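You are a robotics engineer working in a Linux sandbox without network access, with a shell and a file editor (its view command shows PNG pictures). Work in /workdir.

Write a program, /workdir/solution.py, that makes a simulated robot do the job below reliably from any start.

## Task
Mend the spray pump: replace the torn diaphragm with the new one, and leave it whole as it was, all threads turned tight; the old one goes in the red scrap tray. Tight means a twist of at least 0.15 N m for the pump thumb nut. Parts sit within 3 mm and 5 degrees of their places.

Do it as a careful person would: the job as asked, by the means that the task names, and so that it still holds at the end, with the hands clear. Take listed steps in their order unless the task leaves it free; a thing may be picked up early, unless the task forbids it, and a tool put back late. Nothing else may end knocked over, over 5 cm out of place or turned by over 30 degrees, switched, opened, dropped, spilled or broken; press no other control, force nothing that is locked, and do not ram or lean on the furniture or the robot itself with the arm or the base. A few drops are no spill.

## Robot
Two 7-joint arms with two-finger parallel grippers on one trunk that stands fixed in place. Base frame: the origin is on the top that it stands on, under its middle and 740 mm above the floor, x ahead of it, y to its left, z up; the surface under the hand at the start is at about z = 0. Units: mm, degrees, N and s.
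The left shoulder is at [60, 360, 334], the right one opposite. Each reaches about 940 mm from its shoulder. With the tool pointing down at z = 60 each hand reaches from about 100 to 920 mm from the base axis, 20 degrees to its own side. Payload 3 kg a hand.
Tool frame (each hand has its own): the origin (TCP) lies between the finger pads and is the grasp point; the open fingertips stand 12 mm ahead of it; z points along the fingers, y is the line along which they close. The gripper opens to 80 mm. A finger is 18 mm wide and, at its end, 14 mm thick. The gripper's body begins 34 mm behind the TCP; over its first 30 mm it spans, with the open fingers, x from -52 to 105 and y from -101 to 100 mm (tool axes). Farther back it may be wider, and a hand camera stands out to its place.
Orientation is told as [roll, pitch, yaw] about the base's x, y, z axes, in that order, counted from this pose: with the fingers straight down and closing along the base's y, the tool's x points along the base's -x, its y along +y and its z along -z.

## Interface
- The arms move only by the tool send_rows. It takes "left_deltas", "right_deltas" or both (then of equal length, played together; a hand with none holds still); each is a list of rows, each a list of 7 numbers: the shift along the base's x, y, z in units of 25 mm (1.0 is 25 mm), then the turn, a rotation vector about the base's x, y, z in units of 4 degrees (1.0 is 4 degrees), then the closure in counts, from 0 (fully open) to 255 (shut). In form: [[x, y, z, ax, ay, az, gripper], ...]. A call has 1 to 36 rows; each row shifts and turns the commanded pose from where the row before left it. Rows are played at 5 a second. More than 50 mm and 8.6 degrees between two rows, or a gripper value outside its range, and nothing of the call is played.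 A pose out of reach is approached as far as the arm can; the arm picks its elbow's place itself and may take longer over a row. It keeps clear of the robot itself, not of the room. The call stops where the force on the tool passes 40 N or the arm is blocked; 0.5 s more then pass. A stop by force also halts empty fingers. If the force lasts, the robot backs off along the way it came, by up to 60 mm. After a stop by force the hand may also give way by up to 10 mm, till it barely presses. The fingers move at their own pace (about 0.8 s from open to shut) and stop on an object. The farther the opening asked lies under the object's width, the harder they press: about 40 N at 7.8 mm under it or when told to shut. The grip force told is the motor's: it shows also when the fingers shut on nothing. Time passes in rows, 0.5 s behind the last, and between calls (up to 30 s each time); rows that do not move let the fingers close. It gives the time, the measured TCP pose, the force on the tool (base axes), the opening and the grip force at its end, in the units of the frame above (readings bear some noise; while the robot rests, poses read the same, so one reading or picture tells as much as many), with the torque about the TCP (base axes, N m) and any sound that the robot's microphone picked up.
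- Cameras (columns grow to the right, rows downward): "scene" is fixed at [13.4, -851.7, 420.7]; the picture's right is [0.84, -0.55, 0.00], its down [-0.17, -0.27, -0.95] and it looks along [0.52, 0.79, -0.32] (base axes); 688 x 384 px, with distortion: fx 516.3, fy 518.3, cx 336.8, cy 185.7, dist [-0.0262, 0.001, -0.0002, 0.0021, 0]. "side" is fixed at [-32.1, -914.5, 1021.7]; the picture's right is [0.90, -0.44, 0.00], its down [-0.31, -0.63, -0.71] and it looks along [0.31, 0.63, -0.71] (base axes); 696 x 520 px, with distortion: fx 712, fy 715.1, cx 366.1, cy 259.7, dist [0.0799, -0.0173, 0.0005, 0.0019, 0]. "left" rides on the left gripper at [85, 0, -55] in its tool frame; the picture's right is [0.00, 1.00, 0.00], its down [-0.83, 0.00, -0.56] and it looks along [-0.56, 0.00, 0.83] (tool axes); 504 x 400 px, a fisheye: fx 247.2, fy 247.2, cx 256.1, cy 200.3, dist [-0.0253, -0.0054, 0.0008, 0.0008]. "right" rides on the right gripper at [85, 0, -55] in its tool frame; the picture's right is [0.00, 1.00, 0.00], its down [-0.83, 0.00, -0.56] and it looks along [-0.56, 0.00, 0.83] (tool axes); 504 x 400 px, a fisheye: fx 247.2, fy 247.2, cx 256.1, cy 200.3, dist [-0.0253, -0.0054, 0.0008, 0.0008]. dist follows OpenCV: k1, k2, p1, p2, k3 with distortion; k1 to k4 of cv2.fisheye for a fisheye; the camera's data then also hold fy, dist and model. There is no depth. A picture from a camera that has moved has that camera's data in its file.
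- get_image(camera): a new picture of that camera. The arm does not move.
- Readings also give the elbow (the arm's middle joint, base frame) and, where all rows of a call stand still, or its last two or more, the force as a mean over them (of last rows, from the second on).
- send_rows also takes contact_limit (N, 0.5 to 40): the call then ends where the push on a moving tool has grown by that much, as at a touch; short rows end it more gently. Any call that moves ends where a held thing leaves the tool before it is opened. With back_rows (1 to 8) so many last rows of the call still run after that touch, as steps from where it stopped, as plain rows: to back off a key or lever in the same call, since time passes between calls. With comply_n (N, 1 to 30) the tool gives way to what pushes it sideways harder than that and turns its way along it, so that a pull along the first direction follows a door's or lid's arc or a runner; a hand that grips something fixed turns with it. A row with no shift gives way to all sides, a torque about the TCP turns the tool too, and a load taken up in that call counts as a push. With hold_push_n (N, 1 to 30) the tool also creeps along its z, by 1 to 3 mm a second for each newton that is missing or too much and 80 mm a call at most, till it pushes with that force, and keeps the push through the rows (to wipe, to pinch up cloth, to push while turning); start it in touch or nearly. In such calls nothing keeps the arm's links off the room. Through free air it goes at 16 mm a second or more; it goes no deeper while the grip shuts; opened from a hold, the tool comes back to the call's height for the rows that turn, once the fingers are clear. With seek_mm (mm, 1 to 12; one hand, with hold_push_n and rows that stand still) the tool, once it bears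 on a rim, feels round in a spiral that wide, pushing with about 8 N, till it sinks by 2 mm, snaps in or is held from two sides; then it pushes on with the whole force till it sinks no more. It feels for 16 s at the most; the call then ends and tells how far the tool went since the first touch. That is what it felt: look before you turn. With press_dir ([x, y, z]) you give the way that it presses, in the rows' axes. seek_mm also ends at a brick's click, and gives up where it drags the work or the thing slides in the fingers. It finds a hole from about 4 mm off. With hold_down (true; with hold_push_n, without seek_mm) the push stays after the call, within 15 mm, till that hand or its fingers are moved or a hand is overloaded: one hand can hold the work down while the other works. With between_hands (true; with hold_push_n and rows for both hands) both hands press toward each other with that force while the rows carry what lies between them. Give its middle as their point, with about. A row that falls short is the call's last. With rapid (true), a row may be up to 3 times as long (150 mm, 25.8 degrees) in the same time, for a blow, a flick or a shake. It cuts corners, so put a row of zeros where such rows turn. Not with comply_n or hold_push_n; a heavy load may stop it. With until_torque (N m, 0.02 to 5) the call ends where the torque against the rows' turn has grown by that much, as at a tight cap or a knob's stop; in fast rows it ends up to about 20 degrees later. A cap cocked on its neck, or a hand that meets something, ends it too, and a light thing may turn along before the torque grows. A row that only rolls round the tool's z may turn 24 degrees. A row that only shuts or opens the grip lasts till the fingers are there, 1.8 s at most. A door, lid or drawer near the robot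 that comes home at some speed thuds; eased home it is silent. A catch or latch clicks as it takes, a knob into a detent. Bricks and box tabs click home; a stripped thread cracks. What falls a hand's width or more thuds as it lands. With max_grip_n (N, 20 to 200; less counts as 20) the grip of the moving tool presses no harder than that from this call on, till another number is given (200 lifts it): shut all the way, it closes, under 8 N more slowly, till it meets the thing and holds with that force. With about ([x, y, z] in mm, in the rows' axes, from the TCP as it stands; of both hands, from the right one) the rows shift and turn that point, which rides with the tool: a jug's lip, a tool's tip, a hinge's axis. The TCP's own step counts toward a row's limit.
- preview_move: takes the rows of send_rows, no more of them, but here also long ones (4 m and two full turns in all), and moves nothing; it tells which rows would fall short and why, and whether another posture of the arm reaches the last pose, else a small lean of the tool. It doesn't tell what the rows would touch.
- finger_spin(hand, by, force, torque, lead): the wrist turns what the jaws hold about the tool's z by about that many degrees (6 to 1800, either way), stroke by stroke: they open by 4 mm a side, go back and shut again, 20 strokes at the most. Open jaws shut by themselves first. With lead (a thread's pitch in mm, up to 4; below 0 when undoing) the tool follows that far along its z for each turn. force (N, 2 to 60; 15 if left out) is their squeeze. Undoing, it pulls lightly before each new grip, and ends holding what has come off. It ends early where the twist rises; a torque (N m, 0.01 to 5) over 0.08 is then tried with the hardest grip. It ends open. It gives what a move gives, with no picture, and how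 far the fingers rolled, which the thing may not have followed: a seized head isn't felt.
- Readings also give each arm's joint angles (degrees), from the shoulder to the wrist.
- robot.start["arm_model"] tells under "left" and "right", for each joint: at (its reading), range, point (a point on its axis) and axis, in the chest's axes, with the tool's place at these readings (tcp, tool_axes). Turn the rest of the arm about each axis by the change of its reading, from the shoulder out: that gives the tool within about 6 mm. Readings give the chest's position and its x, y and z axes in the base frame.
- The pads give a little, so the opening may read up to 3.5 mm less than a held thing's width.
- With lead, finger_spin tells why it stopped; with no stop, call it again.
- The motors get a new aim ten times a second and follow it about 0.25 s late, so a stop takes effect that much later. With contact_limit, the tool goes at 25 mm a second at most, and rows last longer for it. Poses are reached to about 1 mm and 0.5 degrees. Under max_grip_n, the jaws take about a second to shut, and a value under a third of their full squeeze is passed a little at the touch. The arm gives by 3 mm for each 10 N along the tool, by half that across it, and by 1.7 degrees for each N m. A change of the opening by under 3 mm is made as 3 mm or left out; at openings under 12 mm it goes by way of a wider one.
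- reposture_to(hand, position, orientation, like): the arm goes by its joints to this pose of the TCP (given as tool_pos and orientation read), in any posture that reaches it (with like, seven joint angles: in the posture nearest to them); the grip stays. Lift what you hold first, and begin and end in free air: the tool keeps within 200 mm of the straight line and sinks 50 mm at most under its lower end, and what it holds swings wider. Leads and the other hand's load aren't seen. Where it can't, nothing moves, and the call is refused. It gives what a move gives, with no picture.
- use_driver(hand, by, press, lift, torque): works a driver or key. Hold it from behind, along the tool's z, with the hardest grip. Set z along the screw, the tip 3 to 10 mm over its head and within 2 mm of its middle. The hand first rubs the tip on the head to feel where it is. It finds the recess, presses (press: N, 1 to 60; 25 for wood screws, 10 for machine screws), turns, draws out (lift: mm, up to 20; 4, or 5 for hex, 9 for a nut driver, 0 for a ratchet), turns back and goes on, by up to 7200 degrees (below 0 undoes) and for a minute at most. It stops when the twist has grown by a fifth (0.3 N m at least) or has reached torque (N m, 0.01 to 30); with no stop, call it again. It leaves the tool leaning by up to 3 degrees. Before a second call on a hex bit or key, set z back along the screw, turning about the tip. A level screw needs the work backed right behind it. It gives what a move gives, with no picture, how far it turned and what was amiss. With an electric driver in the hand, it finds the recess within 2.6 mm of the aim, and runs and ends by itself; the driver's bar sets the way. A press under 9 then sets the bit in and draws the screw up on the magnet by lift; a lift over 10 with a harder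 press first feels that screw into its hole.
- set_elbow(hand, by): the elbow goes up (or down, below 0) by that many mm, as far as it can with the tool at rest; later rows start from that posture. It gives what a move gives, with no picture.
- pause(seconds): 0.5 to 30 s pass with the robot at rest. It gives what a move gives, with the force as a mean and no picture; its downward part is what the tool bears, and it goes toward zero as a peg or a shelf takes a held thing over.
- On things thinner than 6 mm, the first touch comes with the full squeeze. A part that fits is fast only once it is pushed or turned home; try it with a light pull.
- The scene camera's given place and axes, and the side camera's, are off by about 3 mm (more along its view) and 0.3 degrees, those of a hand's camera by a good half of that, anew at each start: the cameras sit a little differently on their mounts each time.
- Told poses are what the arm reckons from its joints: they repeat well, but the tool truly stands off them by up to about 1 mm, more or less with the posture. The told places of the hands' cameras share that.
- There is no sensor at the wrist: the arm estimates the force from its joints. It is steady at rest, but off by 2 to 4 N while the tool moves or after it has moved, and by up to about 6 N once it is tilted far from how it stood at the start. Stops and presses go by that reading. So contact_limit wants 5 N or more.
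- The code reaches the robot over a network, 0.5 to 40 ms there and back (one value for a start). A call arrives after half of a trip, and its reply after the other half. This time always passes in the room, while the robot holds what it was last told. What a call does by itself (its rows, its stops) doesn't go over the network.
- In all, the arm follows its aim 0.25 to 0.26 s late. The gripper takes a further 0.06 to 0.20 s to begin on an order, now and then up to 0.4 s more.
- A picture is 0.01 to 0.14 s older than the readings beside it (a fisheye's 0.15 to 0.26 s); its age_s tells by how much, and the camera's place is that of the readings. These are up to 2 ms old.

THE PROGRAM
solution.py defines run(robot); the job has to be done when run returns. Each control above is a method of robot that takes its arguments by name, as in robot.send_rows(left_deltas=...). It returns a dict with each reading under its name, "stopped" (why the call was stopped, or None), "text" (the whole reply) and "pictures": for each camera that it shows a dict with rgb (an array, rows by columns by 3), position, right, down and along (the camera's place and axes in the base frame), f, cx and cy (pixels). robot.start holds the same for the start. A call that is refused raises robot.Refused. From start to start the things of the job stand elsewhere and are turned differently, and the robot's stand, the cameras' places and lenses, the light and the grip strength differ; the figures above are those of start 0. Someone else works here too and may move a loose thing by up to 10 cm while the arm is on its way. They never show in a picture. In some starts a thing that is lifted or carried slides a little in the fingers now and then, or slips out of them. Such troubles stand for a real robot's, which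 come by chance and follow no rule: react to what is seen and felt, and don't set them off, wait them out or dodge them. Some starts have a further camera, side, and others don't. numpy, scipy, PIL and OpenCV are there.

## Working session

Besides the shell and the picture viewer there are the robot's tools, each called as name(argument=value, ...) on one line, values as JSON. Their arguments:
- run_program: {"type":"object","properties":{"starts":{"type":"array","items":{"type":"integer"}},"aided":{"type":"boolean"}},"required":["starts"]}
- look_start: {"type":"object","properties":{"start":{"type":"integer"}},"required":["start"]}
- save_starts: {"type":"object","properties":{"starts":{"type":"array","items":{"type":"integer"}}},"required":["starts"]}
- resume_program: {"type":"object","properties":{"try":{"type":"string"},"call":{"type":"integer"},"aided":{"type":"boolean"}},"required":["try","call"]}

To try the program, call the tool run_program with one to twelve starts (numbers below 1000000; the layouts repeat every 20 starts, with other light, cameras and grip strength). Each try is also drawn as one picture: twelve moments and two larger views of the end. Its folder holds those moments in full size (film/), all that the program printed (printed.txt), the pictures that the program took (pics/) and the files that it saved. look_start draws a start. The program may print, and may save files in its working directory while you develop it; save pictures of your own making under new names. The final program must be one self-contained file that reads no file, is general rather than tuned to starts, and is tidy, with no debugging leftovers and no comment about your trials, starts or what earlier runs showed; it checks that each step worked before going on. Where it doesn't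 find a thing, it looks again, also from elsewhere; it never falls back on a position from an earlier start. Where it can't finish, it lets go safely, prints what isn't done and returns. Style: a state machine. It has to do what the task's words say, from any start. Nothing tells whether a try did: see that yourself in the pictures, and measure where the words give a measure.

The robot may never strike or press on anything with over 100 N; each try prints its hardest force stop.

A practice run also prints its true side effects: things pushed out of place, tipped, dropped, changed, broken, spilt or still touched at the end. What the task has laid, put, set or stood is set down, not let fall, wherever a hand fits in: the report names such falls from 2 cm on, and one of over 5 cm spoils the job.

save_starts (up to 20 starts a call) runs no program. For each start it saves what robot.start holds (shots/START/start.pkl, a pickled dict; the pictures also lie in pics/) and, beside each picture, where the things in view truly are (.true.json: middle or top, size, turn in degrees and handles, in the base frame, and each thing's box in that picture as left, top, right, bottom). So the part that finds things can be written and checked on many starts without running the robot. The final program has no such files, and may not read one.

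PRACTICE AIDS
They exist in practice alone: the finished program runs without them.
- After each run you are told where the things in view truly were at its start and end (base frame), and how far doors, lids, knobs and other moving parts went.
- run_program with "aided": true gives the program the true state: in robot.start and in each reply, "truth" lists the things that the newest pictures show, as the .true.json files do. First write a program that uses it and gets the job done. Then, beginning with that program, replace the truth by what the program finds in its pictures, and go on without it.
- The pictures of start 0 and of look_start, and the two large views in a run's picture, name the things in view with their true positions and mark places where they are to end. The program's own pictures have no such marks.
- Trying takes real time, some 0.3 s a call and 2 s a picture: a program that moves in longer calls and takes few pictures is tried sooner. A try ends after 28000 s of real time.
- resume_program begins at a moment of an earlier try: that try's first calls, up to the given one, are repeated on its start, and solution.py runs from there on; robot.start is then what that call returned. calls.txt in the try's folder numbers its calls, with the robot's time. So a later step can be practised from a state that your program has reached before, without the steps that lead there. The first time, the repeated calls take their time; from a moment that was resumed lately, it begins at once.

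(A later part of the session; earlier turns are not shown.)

```bash
cd /workdir; cat > aided1.py <<'E'
import numpy as np, cv2, pickle
from scipy.spatial.transform import Rotation as Rot
DOWN=np.diag([-1.,1.,-1.])
def rz(a): return Rot.from_euler('z',a,degrees=True).as_matrix()
def rv(v): return Rot.from_rotvec(v,degrees=True).as_matrix()
def wrap(a,half=180.): return (a+half)%(2*half)-half
class Hand:
    def __init__(s,robot,name):
        s.robot=robot;s.name=name;s.side=1 if name=='left' else -1;s.shoulder=np.array([60.,360.*s.side,334.]);s.grip=0.;s.n=0
        s.r=robot.start;s.rebase()
    @property
    def pos(s): return np.array(s.r[s.name+'_tool_pos'],float)
    @property
    def R(s): return Rot.from_euler('xyz',s.r[s.name+'_orientation'],degrees=True).as_matrix()@DOWN
    def az(s,p): return np.degrees(np.arctan2(p[1]-s.shoulder[1],p[0]-s.shoulder[0]))
    def rebase(s):
        s.aim=s.pos;z=-s.R[:,2];ax=np.cross([0,0,1],z);n=np.linalg.norm(ax)
        s.lean=ax/max(n,1e-9)*np.degrees(np.arctan2(n,z[2]))
        M=rv(-s.lean)@s.R@DOWN
        J=s.r[s.name+'_joint angles'];g=s.az(s.aim)+s.side*J[6]
        s.yaw=g+wrap(np.degrees(np.arctan2(M[1,0],M[0,0]))-g);s.count=1
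    def send(s,rows,**kw):
        s.r=s.robot.send_rows(**{s.name+'_deltas':[[float(v) for v in x] for x in rows]},**kw)
        extra=[l for l in s.r['text'].split('\n') if not l.startswith(('t:','left_','right_','chest','left joints','right joints','stops so')) and 'changed by as much' not in l]
        if extra: print('   !!',s.r['t'],s.pos,extra)
        return s.r['stopped'] or ('out of reach' if 'out of reach' in s.r['text'] else None)
    def move(s,p=None,yaw=None,lean=(0,0,0),step=30,**kw):
        p=s.aim if p is None else np.array(p,float);yaw=s.yaw if yaw is None else yaw;lean=np.array(lean,float)
        d=p-s.aim;pure=np.linalg.norm(d)<1.0 and np.linalg.norm(lean-s.lean)<0.01
        n=int(max(1,np.ceil(np.linalg.norm(d)/step),np.ceil((abs(yaw-s.yaw)+np.linalg.norm(lean-s.lean))/(23.5 if pure else 8))))
        rows=[];q0=np.zeros(3);Ra=rv(s.lean)@rz(s.yaw)
        for i in range(1,n+1):
            t=i/n;q=np.round(d*t,1);Rb=rv(s.lean+(lean-s.lean)*t)@rz(s.yaw+(yaw-s.yaw)*t)
            rows.append([*((q-q0)/25),*(Rot.from_matrix(Rb@Ra.T).as_rotvec(degrees=True)/4),s.grip]);q0=q;Ra=Rb
        for i in range(0,n,36):
            st=s.send(rows[i:i+36],**kw)
            if st:
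                if 'as much as was asked' in st and abs(yaw-s.yaw)<0.01:
                    u=d/np.linalg.norm(d);s.aim=s.aim+u*(u@(s.pos-s.aim))
                else: s.rebase()
                return st
        s.aim=s.aim+q0;s.yaw=yaw;s.lean=lean
        if 'contact_limit' not in kw and np.linalg.norm(d)>5:
            s.count=min(s.count+1,10);s.aim+=(s.pos-s.aim)/s.count
    def jaws(s,mm,**kw):
        s.grip=float(np.clip((80-mm)/80*255,0,255));return s.send([[0]*6+[s.grip]],**kw)
    def show(s,tag=''):
        r=s.r;n=s.name
        print(tag,'t',r['t'],r[n+'_tool_pos'],r[n+'_orientation'],'F',r[n+'_ft_force'],'Tz',r[n+'_ft_torque'][2],'op',r[n+'_opening'],'gf',r[n+'_grip_force'])
    def pic(s,name):
        r=s.robot.get_image(camera=s.name);p=r['pictures'][s.name];s.n+=1
        pickle.dump((p,s.pos,s.R,r[s.name+'_opening'],r['truth']),open('%02d_%s.pkl'%(s.n,name),'wb'))
        cv2.imwrite('%02d_%s.png'%(s.n,name),p['rgb'][...,::-1])
        return r['truth']
def get(tr,name,near=None):
    c=[t for t in tr if t['name']==name]
    if near is not None: c.sort(key=lambda t:np.linalg.norm(np.array(t['centre'][:2])-near[:2]))
    return c[0] if c else None
def run(robot):
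    A=Hand(robot,'right');L=Hand(robot,'left')
    A.move([*A.aim[:2],420]);A.move([380,-680,420],-45)
    L.r=A.r
    L.move([*L.aim[:2],max(380,L.aim[2])]);L.move([330,-50,380],0);L.move([330,-50,300],0)
    tr=L.pic('over')
    P=np.array(get(robot.start['truth'],'valve plate')['centre'][:2])
    tray=np.array(get(robot.start['truth'],'red scrap tray')['top'][:2])
    for yaw in (0,-90,-180):
        c=P-(rz(yaw)@[-25,0,0])[:2]
        L.move([*c,150],yaw);L.pic('cal%d'%-yaw)
    def held(name,tag):
        t=get(L.pic(tag),name,L.pos)
        if t: print('   held',tag,name,(np.array(t['centre'])-L.pos).round(0),'yaw',round(wrap(t['yaw']-L.yaw)),'tilt',t['tilt'],'op',L.r['left_opening'])
        else: print('   held',tag,name,'not seen')
        return t
    def need(name,tag):
        t=held(name,tag)
        if L.r['left_opening']<5 or t is None or np.linalg.norm(np.array(t['centre'])-L.pos)>45: 
            L.move([*L.aim[:2],200]);L.pic('lost');robot.get_image(camera='scene');raise SystemExit('lost')
        return t
    spots=[P+[-35,125],P+[20,125]]
    try:
        for k,sg in enumerate((1,-1)):
            S=P+[0,38*sg];az=L.az(S)
            L.grip=(80-34)/80*255
            L.move([*S,135],az-165);L.move([*S,91.5],step=8,contact_limit=8)
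            for i in range(16):
                L.jaws(0,max_grip_n=40);L.move([*S,92.0],az+75)
                if i>=8:
                    st=L.move([*S,102],step=2,contact_limit=7);L.show('pull %d'%i)
                    if not st: break
                    L.move([*S,92])
                L.jaws(31);L.move([*S,91.5],az-165)
            L.move([*S,115],step=8);L.move(None,-90);need('pump thumb nut','nutup%d'%k)
            L.move([*spots[k],115],step=20);L.move([*spots[k],36],step=20);need('pump thumb nut','nutdn%d'%k)
            L.move([*spots[k],15],step=2,contact_limit=6);L.show('set');L.jaws(40);L.move([*spots[k],135]);L.pic('nutparked%d'%k)
        parks={'pump head':P+[45,220],'valve plate':P+[-40,220]}
        if P[0]<300: parks={'pump head':P+[95,200],'valve plate':P+[10,200]}
        off={'pump head':np.array([0,-25.]),'valve plate':np.zeros(2),'torn diaphragm':np.zeros(2),'new diaphragm':np.zeros(2)}
        foot={'pump head':57,'valve plate':45,'torn diaphragm':42,'new diaphragm':42}
        up={'pump head':13.5,'valve plate':14,'torn diaphragm':16.5,'new diaphragm':16.5}
        wide={'pump head':66,'valve plate':66,'torn diaphragm':34,'new diaphragm':34}
        d=tray-L.shoulder[:2];parks['torn diaphragm']=tray+[20,-20]
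        for name in ('pump head','valve plate','torn diaphragm'):
            g=P+off[name];tag=name[:4]
            L.grip=(80-wide[name])/80*255
            L.move([*L.aim[:2],135]);L.move([*(P+[0,-25]),135],-90);L.pic(tag+'_on')
            L.move([*g,110]);st=L.move([*g,foot[name]+up[name]],step=6,contact_limit=8)
            L.jaws(0,max_grip_n=40);L.show('grip '+name);held(name,tag+'_grip')
            L.move([*g,82+up[name]],step=5);need(name,tag+'_up')
            q=parks[name]+off[name]
            L.move([*(P+[0,170]),L.aim[2]],step=20);L.move([*q,60],step=20);L.move([*q,up[name]+15],step=20);need(name,tag+'_dn')
            L.move([*q,up[name]-3],step=2,contact_limit=6);L.show('set');L.jaws(wide[name]);L.move([*q,70]);L.move([*(q+[15,-35]),110]);L.pic(tag+'_parked')
        L.move([*(P+[0,100]),135]);L.move([*(P+[0,-25]),135],-90);L.pic('bare')
        for name in ('new diaphragm','valve plate','pump head'):
            tag=name[:4]
            L.grip=(80-wide[name])/80*255
            L.move([*L.aim[:2],135])
            L.move([330,-100,250],-45);t=get(L.pic(tag+'_far'),name)
            for it in range(3):
                yaw=t['yaw'] if name!='new diaphragm' else -100+wrap(t['yaw']+100,90)
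                c=np.array(t['centre'][:2])-(rz(yaw)@[0,6.5 if name=='pump head' else 0,0])[:2]
                g=c+(rz(yaw+90)@[*off[name],0])[:2]
                L.move([*g,135],yaw);L.move([*g,80],yaw);t2=get(L.pic(tag+'_hover'),name)
                if t2 and np.linalg.norm(np.array(t2['centre'])-t['centre'])<1.5: break
                print('   MOVED',name,t,t2);t=t2 or t
            L.move([*g,up[name]],step=6,contact_limit=8);L.jaws(0,max_grip_n=40);L.show('grip '+name);need(name,tag+'_grip')
            L.move([*g,82+up[name]],step=15);need(name,tag+'_up')
            g=P+off[name]
            L.move([*g,80+up[name]],-90,step=20);need(name,tag+'_above')
            L.move([*g,foot[name]+up[name]-3],step=2,contact_limit=6);L.show('on, gap %.1f'%(L.pos[2]-foot[name]-up[name]));held(name,tag+'_in')
            L.jaws(wide[name]);L.move([*g,135]);L.move([*(P+[0,-25]),135]);L.pic(tag+'_done')
        for k,sg in enumerate((1,-1)):
            S=P+[0,38*sg];az=L.az(S)
            L.grip=(80-40)/80*255
            L.move([*spots[k],135],-90);L.move([*spots[k],85],-90);t=get(L.pic('nuthover'),'pump thumb nut',spots[k]);print('  nut',t['centre'],t['tilt'])
            g=t['centre'][:2];L.move([*g,60]);L.move([*g,24],step=6,contact_limit=8);L.jaws(0,max_grip_n=30);L.show('grip nut')
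            L.move([*g,112],step=15);need('pump thumb nut','nutup');L.move([*S,112],step=20);L.move(None,az+75);L.move([*S,104]);need('pump thumb nut','nutabove')
            L.move([*S,88],step=1.5,contact_limit=6);L.show('nut on');z=max(L.aim[2],92)
            for i in range(14):
                L.jaws(0,max_grip_n=30)
                if i==0: L.move([*S,z-0.9],az-165)
                else: 
                    st=L.move([*S,z-0.5],az-165,until_torque=0.25)
                L.show('stroke %d'%i)
                L.jaws(31)
                if i and st: break
                L.move([*S,z],az+75)
            L.move([*S,z],az+60);held('pump thumb nut','nutsnug')
            for tq in (0.3,0.3):
                L.r=robot.finger_spin(hand='left',by=360,force=30,torque=tq);L.rebase();L.grip=(80-33)/80*255
                print('   spin',[l for l in L.r['text'].split('\n') if l.startswith(('fingers','stopped:'))],get(L.pic('spun'),'pump thumb nut',S)['yaw'])
                L.move(None,az+60,L.lean);L.move([*S,z])
            L.move([*S,135]);L.move(None,-90)
        L.move([*(P+[0,-25]),150]);L.pic('final');L.move([*P,250])
    except SystemExit as e: print('ENDED',e)
E
cp aided1.py solution.py
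```

```text
(no output)
```

run_program(starts=[0,1,2,9,10,13], aided=true)

```text
start 0: the program crashed; ended at 10 s after 6 calls; force stops 0; side effects: none; picture: runs/011_start0/film.png
truly, at the start (base frame, mm): new diaphragm middle [237.0, -223.0, 7.0], turned -100.0 degrees; valve plate middle [330.0, -100.0, 51.0], turned -90.0 degrees; pump head middle [336.0, -100.0, 67.0], turned -90.0 degrees; pump thumb nut middle [330.0, -62.0, 76.0], turned -90.0 degrees; pump thumb nut middle [330.0, -138.0, 76.0], turned -90.0 degrees; torn diaphragm middle [330.0, -100.0, 48.0], turned -90.0 degrees; red scrap tray top [350.0, 280.0, 4.0], turned -90.0 degrees; pump leaflet middle [670.0, -202.0, 133.0], turned -87.0 degrees
truly, at the end (base frame, mm): new diaphragm middle [237.0, -223.0, 7.0], turned -100.0 degrees; valve plate middle [330.0, -100.0, 51.0], turned -90.0 degrees; pump head middle [336.0, -100.0, 67.0], turned -90.0 degrees; pump thumb nut middle [330.0, -62.0, 76.0], turned -90.0 degrees; pump thumb nut middle [330.0, -138.0, 76.0], turned -90.0 degrees; torn diaphragm middle [330.0, -100.0, 48.0], turned -90.0 degrees; red scrap tray top [350.0, 280.0, 4.0], turned -90.0 degrees; pump leaflet middle [670.0, -202.0, 133.0], turned -87.0 degrees; scrap tray middle [350.0, 280.0, 11.0], turned -90.0 degrees
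Traceback (most recent call last):
  File "solution.py", line 64, in run
    tr=L.pic('over')
  File "solution.py", line 52, in pic
    pickle.dump((p,s.pos,s.R,r[s.name+'_opening'],r['truth']),open('%02d_%s.pkl'%(s.n,name),'wb'))
                             ~^^^^^^^^^^^^^^^^^^^
KeyError: 'left_opening'

start 1: the program crashed; ended at 9 s after 6 calls; force stops 0; side effects: none; picture: runs/011_start1/film.png
truly, at the start (base frame, mm): new diaphragm middle [283.0, -249.0, 7.0], turned -80.0 degrees; valve plate middle [330.0, -100.0, 51.0], turned -90.0 degrees; pump head middle [337.0, -100.0, 67.0], turned -90.0 degrees; pump thumb nut middle [330.0, -62.0, 76.0], turned -90.0 degrees; pump thumb nut middle [330.0, -138.0, 76.0], turned -90.0 degrees; torn diaphragm middle [330.0, -100.0, 48.0], turned -90.0 degrees; red scrap tray top [350.0, 280.0, 4.0], turned -90.0 degrees; pump leaflet middle [615.0, -119.0, 133.0], turned -103.0 degrees; scrap tray middle [350.0, 280.0, 11.0], turned -90.0 degrees
truly, at the end (base frame, mm): new diaphragm middle [283.0, -249.0, 7.0], turned -80.0 degrees; valve plate middle [330.0, -100.0, 51.0], turned -90.0 degrees; pump head middle [337.0, -100.0, 67.0], turned -90.0 degrees; pump thumb nut middle [330.0, -62.0, 76.0], turned -90.0 degrees; pump thumb nut middle [330.0, -138.0, 76.0], turned -90.0 degrees; torn diaphragm middle [330.0, -100.0, 48.0], turned -90.0 degrees; red scrap tray top [350.0, 280.0, 4.0], turned -90.0 degrees; pump leaflet middle [615.0, -119.0, 133.0], turned -103.0 degrees; scrap tray middle [350.0, 280.0, 11.0], turned -90.0 degrees
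Traceback (most recent call last):
  File "solution.py", line 64, in run
    tr=L.pic('over')
  File "solution.py", line 52, in pic
    pickle.dump((p,s.pos,s.R,r[s.name+'_opening'],r['truth']),open('%02d_%s.pkl'%(s.n,name),'wb'))
                             ~^^^^^^^^^^^^^^^^^^^
KeyError: 'left_opening'

start 2: the program crashed; ended at 10 s after 6 calls; force stops 0; side effects: none; picture: runs/011_start2/film.png
truly, at the start (base frame, mm): new diaphragm middle [213.0, -217.0, 7.0], turned 85.0 degrees; valve plate middle [330.0, 0.0, 51.0], turned -90.0 degrees; pump head middle [337.0, 0.0, 67.0], turned -90.0 degrees; pump thumb nut middle [330.0, 38.0, 76.0], turned -90.0 degrees; pump thumb nut middle [330.0, -38.0, 76.0], turned -90.0 degrees; torn diaphragm middle [330.0, 0.0, 48.0], turned -90.0 degrees; red scrap tray top [350.0, 380.0, 4.0], turned -90.0 degrees; pump leaflet middle [697.0, 55.0, 133.0], turned -86.0 degrees; scrap tray middle [350.0, 380.0, 11.0], turned -90.0 degrees
truly, at the end (base frame, mm): new diaphragm middle [213.0, -217.0, 7.0], turned 85.0 degrees; valve plate middle [330.0, 0.0, 51.0], turned -90.0 degrees; pump head middle [337.0, 0.0, 67.0], turned -90.0 degrees; pump thumb nut middle [330.0, 38.0, 76.0], turned -90.0 degrees; pump thumb nut middle [330.0, -38.0, 76.0], turned -90.0 degrees; torn diaphragm middle [330.0, 0.0, 48.0], turned -90.0 degrees; red scrap tray top [350.0, 380.0, 4.0], turned -90.0 degrees; pump leaflet middle [697.0, 55.0, 133.0], turned -86.0 degrees
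Traceback (most recent call last):
  File "solution.py", line 64, in run
    tr=L.pic('over')
  File "solution.py", line 52, in pic
    pickle.dump((p,s.pos,s.R,r[s.name+'_opening'],r['truth']),open('%02d_%s.pkl'%(s.n,name),'wb'))
                             ~^^^^^^^^^^^^^^^^^^^
KeyError: 'left_opening'

start 9: the program crashed; ended at 7 s after 6 calls; force stops 0; side effects: none; picture: runs/011_start9/film.png
truly, at the start (base frame, mm): new diaphragm middle [253.0, -253.0, 7.0], turned 64.0 degrees; valve plate middle [230.0, -100.0, 51.0], turned -90.0 degrees; pump head middle [236.0, -100.0, 67.0], turned -90.0 degrees; pump thumb nut middle [230.0, -62.0, 76.0], turned -90.0 degrees; pump thumb nut middle [230.0, -138.0, 76.0], turned -90.0 degrees; torn diaphragm middle [230.0, -100.0, 48.0], turned -90.0 degrees; red scrap tray top [250.0, 280.0, 4.0], turned -90.0 degrees; pump leaflet middle [559.0, 17.0, 133.0], turned -88.0 degrees
truly, at the end (base frame, mm): new diaphragm middle [253.0, -253.0, 7.0], turned 64.0 degrees; valve plate middle [230.0, -100.0, 51.0], turned -90.0 degrees; pump head middle [236.0, -100.0, 67.0], turned -90.0 degrees; pump thumb nut middle [230.0, -62.0, 76.0], turned -90.0 degrees; pump thumb nut middle [230.0, -138.0, 76.0], turned -90.0 degrees; torn diaphragm middle [230.0, -100.0, 48.0], turned -90.0 degrees; red scrap tray top [250.0, 280.0, 4.0], turned -90.0 degrees; pump leaflet middle [559.0, 17.0, 133.0], turned -88.0 degrees
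Traceback (most recent call last):
  File "solution.py", line 64, in run
    tr=L.pic('over')
  File "solution.py", line 52, in pic
    pickle.dump((p,s.pos,s.R,r[s.name+'_opening'],r['truth']),open('%02d_%s.pkl'%(s.n,name),'wb'))
                             ~^^^^^^^^^^^^^^^^^^^
KeyError: 'left_opening'

start 10: the program crashed; ended at 9 s after 6 calls; force stops 0; side effects: none; picture: runs/011_start10/film.png
truly, at the start (base frame, mm): new diaphragm middle [261.0, -253.0, 7.0], turned 69.0 degrees; valve plate middle [330.0, -100.0, 51.0], turned -90.0 degrees; pump head middle [337.0, -100.0, 67.0], turned -90.0 degrees; pump thumb nut middle [330.0, -62.0, 76.0], turned -90.0 degrees; pump thumb nut middle [330.0, -138.0, 76.0], turned -90.0 degrees; torn diaphragm middle [330.0, -100.0, 48.0], turned -90.0 degrees; red scrap tray top [350.0, 280.0, 4.0], turned -90.0 degrees; pump leaflet middle [646.0, -200.0, 133.0], turned -97.0 degrees; scrap tray middle [350.0, 280.0, 11.0], turned -90.0 degrees
truly, at the end (base frame, mm): new diaphragm middle [261.0, -253.0, 7.0], turned 69.0 degrees; valve plate middle [330.0, -100.0, 51.0], turned -90.0 degrees; pump head middle [337.0, -100.0, 67.0], turned -90.0 degrees; pump thumb nut middle [330.0, -62.0, 76.0], turned -90.0 degrees; pump thumb nut middle [330.0, -138.0, 76.0], turned -90.0 degrees; torn diaphragm middle [330.0, -100.0, 48.0], turned -90.0 degrees; red scrap tray top [350.0, 280.0, 4.0], turned -90.0 degrees; pump leaflet middle [646.0, -200.0, 133.0], turned -97.0 degrees; scrap tray middle [350.0, 280.0, 11.0], turned -90.0 degrees
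Traceback (most recent call last):
  File "solution.py", line 64, in run
    tr=L.pic('over')
  File "solution.py", line 52, in pic
    pickle.dump((p,s.pos,s.R,r[s.name+'_opening'],r['truth']),open('%02d_%s.pkl'%(s.n,name),'wb'))
                             ~^^^^^^^^^^^^^^^^^^^
KeyError: 'left_opening'

start 13: the program crashed; ended at 9 s after 6 calls; force stops 0; side effects: none; picture: runs/011_start13/film.png
truly, at the start (base frame, mm): new diaphragm middle [165.0, -236.0, 7.0], turned -114.0 degrees; valve plate middle [280.0, -150.0, 51.0], turned -90.0 degrees; pump head middle [287.0, -150.0, 67.0], turned -90.0 degrees; pump thumb nut middle [280.0, -112.0, 76.0], turned -90.0 degrees; pump thumb nut middle [280.0, -188.0, 76.0], turned -90.0 degrees; torn diaphragm middle [280.0, -150.0, 48.0], turned -90.0 degrees; red scrap tray top [300.0, 230.0, 4.0], turned -90.0 degrees; pump leaflet middle [579.0, -274.0, 133.0], turned -71.0 degrees
truly, at the end (base frame, mm): new diaphragm middle [165.0, -236.0, 7.0], turned -114.0 degrees; valve plate middle [280.0, -150.0, 51.0], turned -90.0 degrees; pump head middle [287.0, -150.0, 67.0], turned -90.0 degrees; pump thumb nut middle [280.0, -112.0, 76.0], turned -90.0 degrees; pump thumb nut middle [280.0, -188.0, 76.0], turned -90.0 degrees; torn diaphragm middle [280.0, -150.0, 48.0], turned -90.0 degrees; red scrap tray top [300.0, 230.0, 4.0], turned -90.0 degrees; pump leaflet middle [579.0, -274.0, 133.0], turned -71.0 degrees; scrap tray middle [300.0, 230.0, 11.0], turned -90.0 degrees
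Traceback (most recent call last):
  File "solution.py", line 64, in run
    tr=L.pic('over')
  File "solution.py", line 52, in pic
    pickle.dump((p,s.pos,s.R,r[s.name+'_opening'],r['truth']),open('%02d_%s.pkl'%(s.n,name),'wb'))
                             ~^^^^^^^^^^^^^^^^^^^
KeyError: 'left_opening'
```

```bash
cd /workdir; sed -i "s/s.R,r\[s.name+'_opening'\]/s.R,s.r[s.name+'_opening']/" aided1.py; cp aided1.py solution.py; rm -rf runs/011_*
```

```text
(no output)
```

run_program(starts=[1], aided=true)

```text
start 1: the program ran to its end; ended at 584 s after 360 calls; force stops 0; side effects: none; picture: runs/012_start1/film.png
truly, at the start (base frame, mm): new diaphragm middle [283.0, -249.0, 7.0], turned -80.0 degrees; valve plate middle [330.0, -100.0, 51.0], turned -90.0 degrees; pump head middle [337.0, -100.0, 67.0], turned -90.0 degrees; pump thumb nut middle [330.0, -62.0, 76.0], turned -90.0 degrees; pump thumb nut middle [330.0, -138.0, 76.0], turned -90.0 degrees; torn diaphragm middle [330.0, -100.0, 48.0], turned -90.0 degrees; red scrap tray top [350.0, 280.0, 4.0], turned -90.0 degrees; pump leaflet middle [615.0, -119.0, 133.0], turned -103.0 degrees; scrap tray middle [350.0, 280.0, 11.0], turned -90.0 degrees
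truly, at the end (base frame, mm): new diaphragm middle [331.0, -100.0, 49.0], turned -90.0 degrees; valve plate middle [331.0, -100.0, 51.0], turned -90.0 degrees; pump head middle [337.0, -99.0, 67.0], turned -90.0 degrees; pump thumb nut middle [330.0, -62.0, 77.0], turned -168.0 degrees; pump thumb nut middle [391.0, -249.0, 9.0], turned -120.0 degrees; torn diaphragm middle [371.0, 260.0, 11.0], turned -90.0 degrees; red scrap tray top [350.0, 280.0, 4.0], turned -90.0 degrees; pump leaflet middle [615.0, -119.0, 133.0], turned -103.0 degrees
74.5 [330.0, -61.9, 91.8] [-0.2, 0.1, 137.7] F [-0.2, 0.0, 2.0] Tz 0.09 op 21.2 gf 27.4
   !! 380.9 [330.1 -62.   91.6] ['stopped in row 3 (left hand): the torque grew by the amount asked; the commanded pose is now the measured one']
stroke 4 t 380.9 [330.1, -62.0, 91.6] [0.1, 0.2, -34.6] F [0.5, 0.2, 2.1] Tz -0.04 op 20.0 gf 27.0
   held nutsnug pump thumb nut [  0.   0. -13.] yaw -150 tilt 0 op 31.0
   spin ['fingers rolled: 360.0'] -155.0
   spin ['fingers rolled: 360.0'] -155.0
  nut [350.0, 25.0, 14.0] 0
grip nut t 436.1 [350.0, 24.6, 24.0] [0.2, -0.1, -89.8] F [0.3, -0.2, 2.0] Tz 0.06 op 21.2 gf 26.7
   held nutup pump thumb nut [ -0.   1. -10.] yaw 142 tilt 0 op 21.2
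   held nutabove pump thumb nut [-8. -2. -8.] yaw 149 tilt 50 op 20.1
nut on t 445.4 [330.3, -138.0, 89.0] [0.3, -0.2, 13.8] F [-0.2, -0.3, 5.2] Tz 0.13 op 20.1 gf 22.6
stroke 0 t 452.7 [330.4, -138.0, 91.2] [0.4, -0.1, 133.8] F [0.0, 0.7, 2.4] Tz -0.08 op 20.1 gf 22.5
stroke 1 t 461.4 [330.6, -138.0, 91.4] [0.2, 0.0, 133.5] F [0.1, 0.2, 1.0] Tz -0.02 op 0.0 gf 2.4
stroke 2 t 470.7 [330.5, -137.6, 91.4] [0.2, -0.3, 133.3] F [0.4, -0.2, 1.9] Tz -0.03 op 0.0 gf 30.3
stroke 3 t 480.2 [330.4, -137.9, 91.7] [0.0, 0.0, 133.1] F [1.3, -1.2, 1.1] Tz 0.0 op 0.0 gf 18.4
stroke 4 t 488.4 [330.0, -138.1, 91.4] [0.2, 0.1, 133.3] F [-0.5, -1.3, 2.3] Tz -0.05 op 0.0 gf 30.1
stroke 5 t 496.5 [329.5, -138.6, 91.7] [0.1, 0.0, 132.9] F [0.8, -1.1, 2.7] Tz -0.11 op 0.0 gf 29.8
stroke 6 t 504.7 [329.5, -137.8, 92.1] [0.2, 0.0, 133.2] F [-0.4, 0.5, 2.5] Tz -0.09 op 0.0 gf 30.1
stroke 7 t 513.5 [330.2, -138.3, 92.1] [0.2, 0.0, 133.3] F [0.1, 0.7, 2.3] Tz -0.08 op 0.0 gf 30.3
stroke 8 t 521.4 [330.5, -138.1, 91.9] [0.1, 0.1, 133.3] F [-0.5, 0.1, 1.1] Tz -0.02 op 0.0 gf 30.6
stroke 9 t 531.1 [330.7, -138.0, 91.5] [0.4, 0.0, 133.1] F [0.3, -0.7, 2.5] Tz -0.09 op 0.0 gf 30.1
stroke 10 t 539.3 [330.4, -138.2, 91.6] [0.2, 0.1, 133.5] F [0.7, -0.3, 2.0] Tz 0.02 op 0.0 gf 30.1
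stroke 11 t 549.0 [330.3, -137.4, 91.6] [0.3, 0.0, 133.4] F [-1.2, -0.5, 1.8] Tz -0.01 op 0.0 gf 3.5
stroke 12 t 557.2 [330.0, -138.3, 92.2] [0.0, 0.1, 133.2] F [-0.8, -0.5, 0.7] Tz -0.02 op 0.0 gf 30.4
stroke 13 t 565.3 [330.9, -137.7, 92.2] [0.1, 0.1, 133.0] F [-1.9, -0.5, 2.8] Tz -0.11 op 0.0 gf 2.8
   held nutsnug pump thumb nut [ -1.  76. -15.] yaw -166 tilt 0 op 31.0
   spin ['fingers rolled: 0.0', 'stopped: the jaws are shut, and hold nothing'] -168.0
   spin ['fingers rolled: 0.0', 'stopped: the jaws are shut, and hold nothing'] -168.0
```

```bash
cd /workdir; ls runs; cat runs/*_start1/printed.txt | sed 's/ F \[[^]]*\]//' | cut -c1-200 | head -75
```

```text
002_start0
003_start0
004_start0
005_start0
006_start0
007_start0
008_start0
009_start0
009_start5
010_start0
012_start1
pull 8 t 87.2 [329.6, -61.8, 92.0] [0.0, 0.0, 17.7] Tz -0.01 op 19.8 gf 39.0
pull 9 t 97.2 [330.3, -61.5, 102.1] [-0.2, 0.0, 17.5] Tz -0.08 op 21.0 gf 38.9
   held nutup0 pump thumb nut [  0.  -0. -11.] yaw 127 tilt 0 op 20.9
   held nutdn0 pump thumb nut [ -0.  -0. -10.] yaw 127 tilt 0 op 20.9
set t 105.2 [294.7, 24.9, 24.3] [-0.1, 0.1, -89.7] Tz 0.01 op 20.9 gf 39.4
pull 8 t 178.7 [330.0, -137.9, 92.4] [0.0, -0.2, 13.4] Tz -0.13 op 20.9 gf 38.7
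pull 9 t 188.3 [330.0, -138.3, 101.8] [0.0, 0.0, 13.5] Tz -0.15 op 21.0 gf 38.7
   held nutup1 pump thumb nut [ -0.  -0. -10.] yaw 142 tilt 0 op 21.0
   held nutdn1 pump thumb nut [  0.   0. -10.] yaw 142 tilt 0 op 21.0
set t 197.1 [350.1, 25.5, 24.1] [-0.1, 0.2, -90.1] Tz 0.09 op 21.0 gf 39.0
grip pump head t 206.6 [329.8, -125.4, 70.6] [0.0, 0.1, -90.0] Tz 0.04 op 52.9 gf 39.0
   held pump_grip pump head [ 6. 25. -4.] yaw 0 tilt 0 op 52.9
   held pump_up pump head [ 7. 25. -4.] yaw 0 tilt 0 op 52.9
   held pump_dn pump head [ 7. 25. -3.] yaw 0 tilt 0 op 52.9
set t 215.8 [375.9, 94.6, 13.4] [0.0, 0.1, -90.0] Tz 0.0 op 52.9 gf 38.6
grip valve plate t 226.5 [330.0, -99.9, 58.7] [-0.1, 0.1, -90.1] Tz 0.19 op 53.1 gf 38.8
   held valv_grip valve plate [ 0. -0. -8.] yaw 0 tilt 0 op 53.1
   held valv_up valve plate [ 0. -0. -8.] yaw 0 tilt 0 op 53.1
   held valv_dn valve plate [ 0.  0. -8.] yaw 0 tilt 0 op 53.1
set t 236.0 [290.1, 119.7, 14.1] [-0.1, 0.1, -90.1] Tz 0.02 op 53.1 gf 39.0
grip torn diaphragm t 246.9 [330.1, -100.2, 58.7] [-0.1, 0.1, -90.1] Tz 0.03 op 14.7 gf 39.5
   held torn_grip torn diaphragm [ -0.   0. -10.] yaw 0 tilt 0 op 14.7
   held torn_up torn diaphragm [  0.   0. -11.] yaw 0 tilt 0 op 14.7
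   held torn_dn torn diaphragm [ -0.  -0. -10.] yaw 0 tilt 0 op 14.7
set t 257.1 [370.3, 260.1, 20.8] [-0.1, 0.1, -90.1] Tz 0.04 op 14.7 gf 39.2
grip new diaphragm t 273.4 [282.5, -249.3, 16.2] [0.0, 0.3, -79.9] Tz 0.04 op 14.7 gf 38.7
   held new _grip new diaphragm [ 0.  0. -9.] yaw 0 tilt 0 op 14.7
   held new _up new diaphragm [ 0. -0. -9.] yaw 0 tilt 0 op 14.7
   held new _above new diaphragm [ 0.  0. -9.] yaw 0 tilt 0 op 14.7
on, gap 0.0 t 282.3 [330.7, -100.0, 58.5] [0.2, 0.0, -89.7] Tz 0.0 op 14.7 gf 38.8
   held new _in new diaphragm [  0.   0. -10.] yaw 0 tilt 0 op 14.7
grip valve plate t 296.3 [290.0, 120.3, 13.7] [-0.1, 0.0, -89.9] Tz 0.01 op 53.1 gf 38.6
   held valv_grip valve plate [ 0. -0. -8.] yaw 0 tilt 0 op 53.1
   held valv_up valve plate [-0. -0. -8.] yaw 0 tilt 0 op 53.1
   held valv_above valve plate [ 0.  0. -7.] yaw 0 tilt 0 op 53.1
on, gap -0.5 t 305.7 [330.6, -100.3, 58.5] [0.0, 0.0, -90.0] Tz 0.06 op 53.1 gf 39.0
   held valv_in valve plate [ 0.  0. -8.] yaw 0 tilt 0 op 53.1
grip pump head t 319.4 [375.9, 94.9, 13.4] [0.0, 0.0, -90.0] Tz 0.11 op 52.9 gf 38.4
   held pump_grip pump head [ 6. 25. -3.] yaw 0 tilt 0 op 52.9
   held pump_up pump head [ 6. 25. -3.] yaw 0 tilt 0 op 52.9
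   held pump_above pump head [ 7. 25. -3.] yaw 0 tilt 0 op 52.9
on, gap 0.0 t 327.6 [330.2, -125.5, 70.5] [0.0, 0.0, -90.0] Tz 0.06 op 52.9 gf 39.0
   held pump_in pump head [ 7. 26. -4.] yaw 0 tilt 0 op 52.9
  nut [295.0, 25.0, 14.0] 0
grip nut t 337.5 [295.1, 25.2, 23.7] [0.0, 0.1, -90.0] Tz 0.0 op 21.0 gf 26.3
   held nutup pump thumb nut [  1.  -0. -10.] yaw 127 tilt 0 op 21.0
   held nutabove pump thumb nut [ -0.  -0. -10.] yaw 126 tilt 1 op 21.0
nut on t 345.9 [330.1, -61.7, 90.8] [0.1, 0.0, 17.4] Tz 0.07 op 21.0 gf 27.1
stroke 0 t 349.4 [329.7, -61.6, 90.3] [-0.2, 0.0, 138.3] Tz -0.04 op 21.0 gf 27.1
stroke 1 t 357.9 [329.9, -61.8, 92.1] [-0.1, 0.1, 137.3] Tz -0.08 op 20.0 gf 26.9
stroke 2 t 366.8 [329.9, -61.8, 91.6] [-0.2, 0.1, 137.3] Tz -0.03 op 21.0 gf 26.3
stroke 3 t 374.5 [330.0, -61.9, 91.8] [-0.2, 0.1, 137.7] Tz 0.09 op 21.2 gf 27.4
   !! 380.9 [330.1 -62.   91.6] ['stopped in row 3 (left hand): the torque grew by the amount asked; the commanded pose is now the measured one']
stroke 4 t 380.9 [330.1, -62.0, 91.6] [0.1, 0.2, -34.6] Tz -0.04 op 20.0 gf 27.0
   held nutsnug pump thumb nut [  0.   0. -13.] yaw -150 tilt 0 op 31.0
   spin ['fingers rolled: 360.0'] -155.0
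   spin ['fingers rolled: 360.0'] -155.0
  nut [350.0, 25.0, 14.0] 0
grip nut t 436.1 [350.0, 24.6, 24.0] [0.2, -0.1, -89.8] Tz 0.06 op 21.2 gf 26.7
   held nutup pump thumb nut [ -0.   1. -10.] yaw 142 tilt 0 op 21.2
   held nutabove pump thumb nut [-8. -2. -8.] yaw 149 tilt 50 op 20.1
nut on t 445.4 [330.3, -138.0, 89.0] [0.3, -0.2, 13.8] Tz 0.13 op 20.1 gf 22.6
stroke 0 t 452.7 [330.4, -138.0, 91.2] [0.4, -0.1, 133.8] Tz -0.08 op 20.1 gf 22.5
stroke 1 t 461.4 [330.6, -138.0, 91.4] [0.2, 0.0, 133.5] Tz -0.02 op 0.0 gf 2.4
stroke 2 t 470.7 [330.5, -137.6, 91.4] [0.2, -0.3, 133.3] Tz -0.03 op 0.0 gf 30.3
stroke 3 t 480.2 [330.4, -137.9, 91.7] [0.0, 0.0, 133.1] Tz 0.0 op 0.0 gf 18.4
stroke 4 t 488.4 [330.0, -138.1, 91.4] [0.2, 0.1, 133.3] Tz -0.05 op 0.0 gf 30.1
stroke 5 t 496.5 [329.5, -138.6, 91.7] [0.1, 0.0, 132.9] Tz -0.11 op 0.0 gf 29.8
stroke 6 t 504.7 [329.5, -137.8, 92.1] [0.2, 0.0, 133.2] Tz -0.09 op 0.0 gf 30.1
stroke 7 t 513.5 [330.2, -138.3, 92.1] [0.2, 0.0, 133.3] Tz -0.08 op 0.0 gf 30.3
stroke 8 t 521.4 [330.5, -138.1, 91.9] [0.1, 0.1, 133.3] Tz -0.02 op 0.0 gf 30.6
stroke 9 t 531.1 [330.7, -138.0, 91.5] [0.4, 0.0, 133.1] Tz -0.09 op 0.0 gf 30.1
stroke 10 t 539.3 [330.4, -138.2, 91.6] [0.2, 0.1, 133.5] Tz 0.02 op 0.0 gf 30.1
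stroke 11 t 549.0 [330.3, -137.4, 91.6] [0.3, 0.0, 133.4] Tz -0.01 op 0.0 gf 3.5
stroke 12 t 557.2 [330.0, -138.3, 92.2] [0.0, 0.1, 133.2] Tz -0.02 op 0.0 gf 30.4
```

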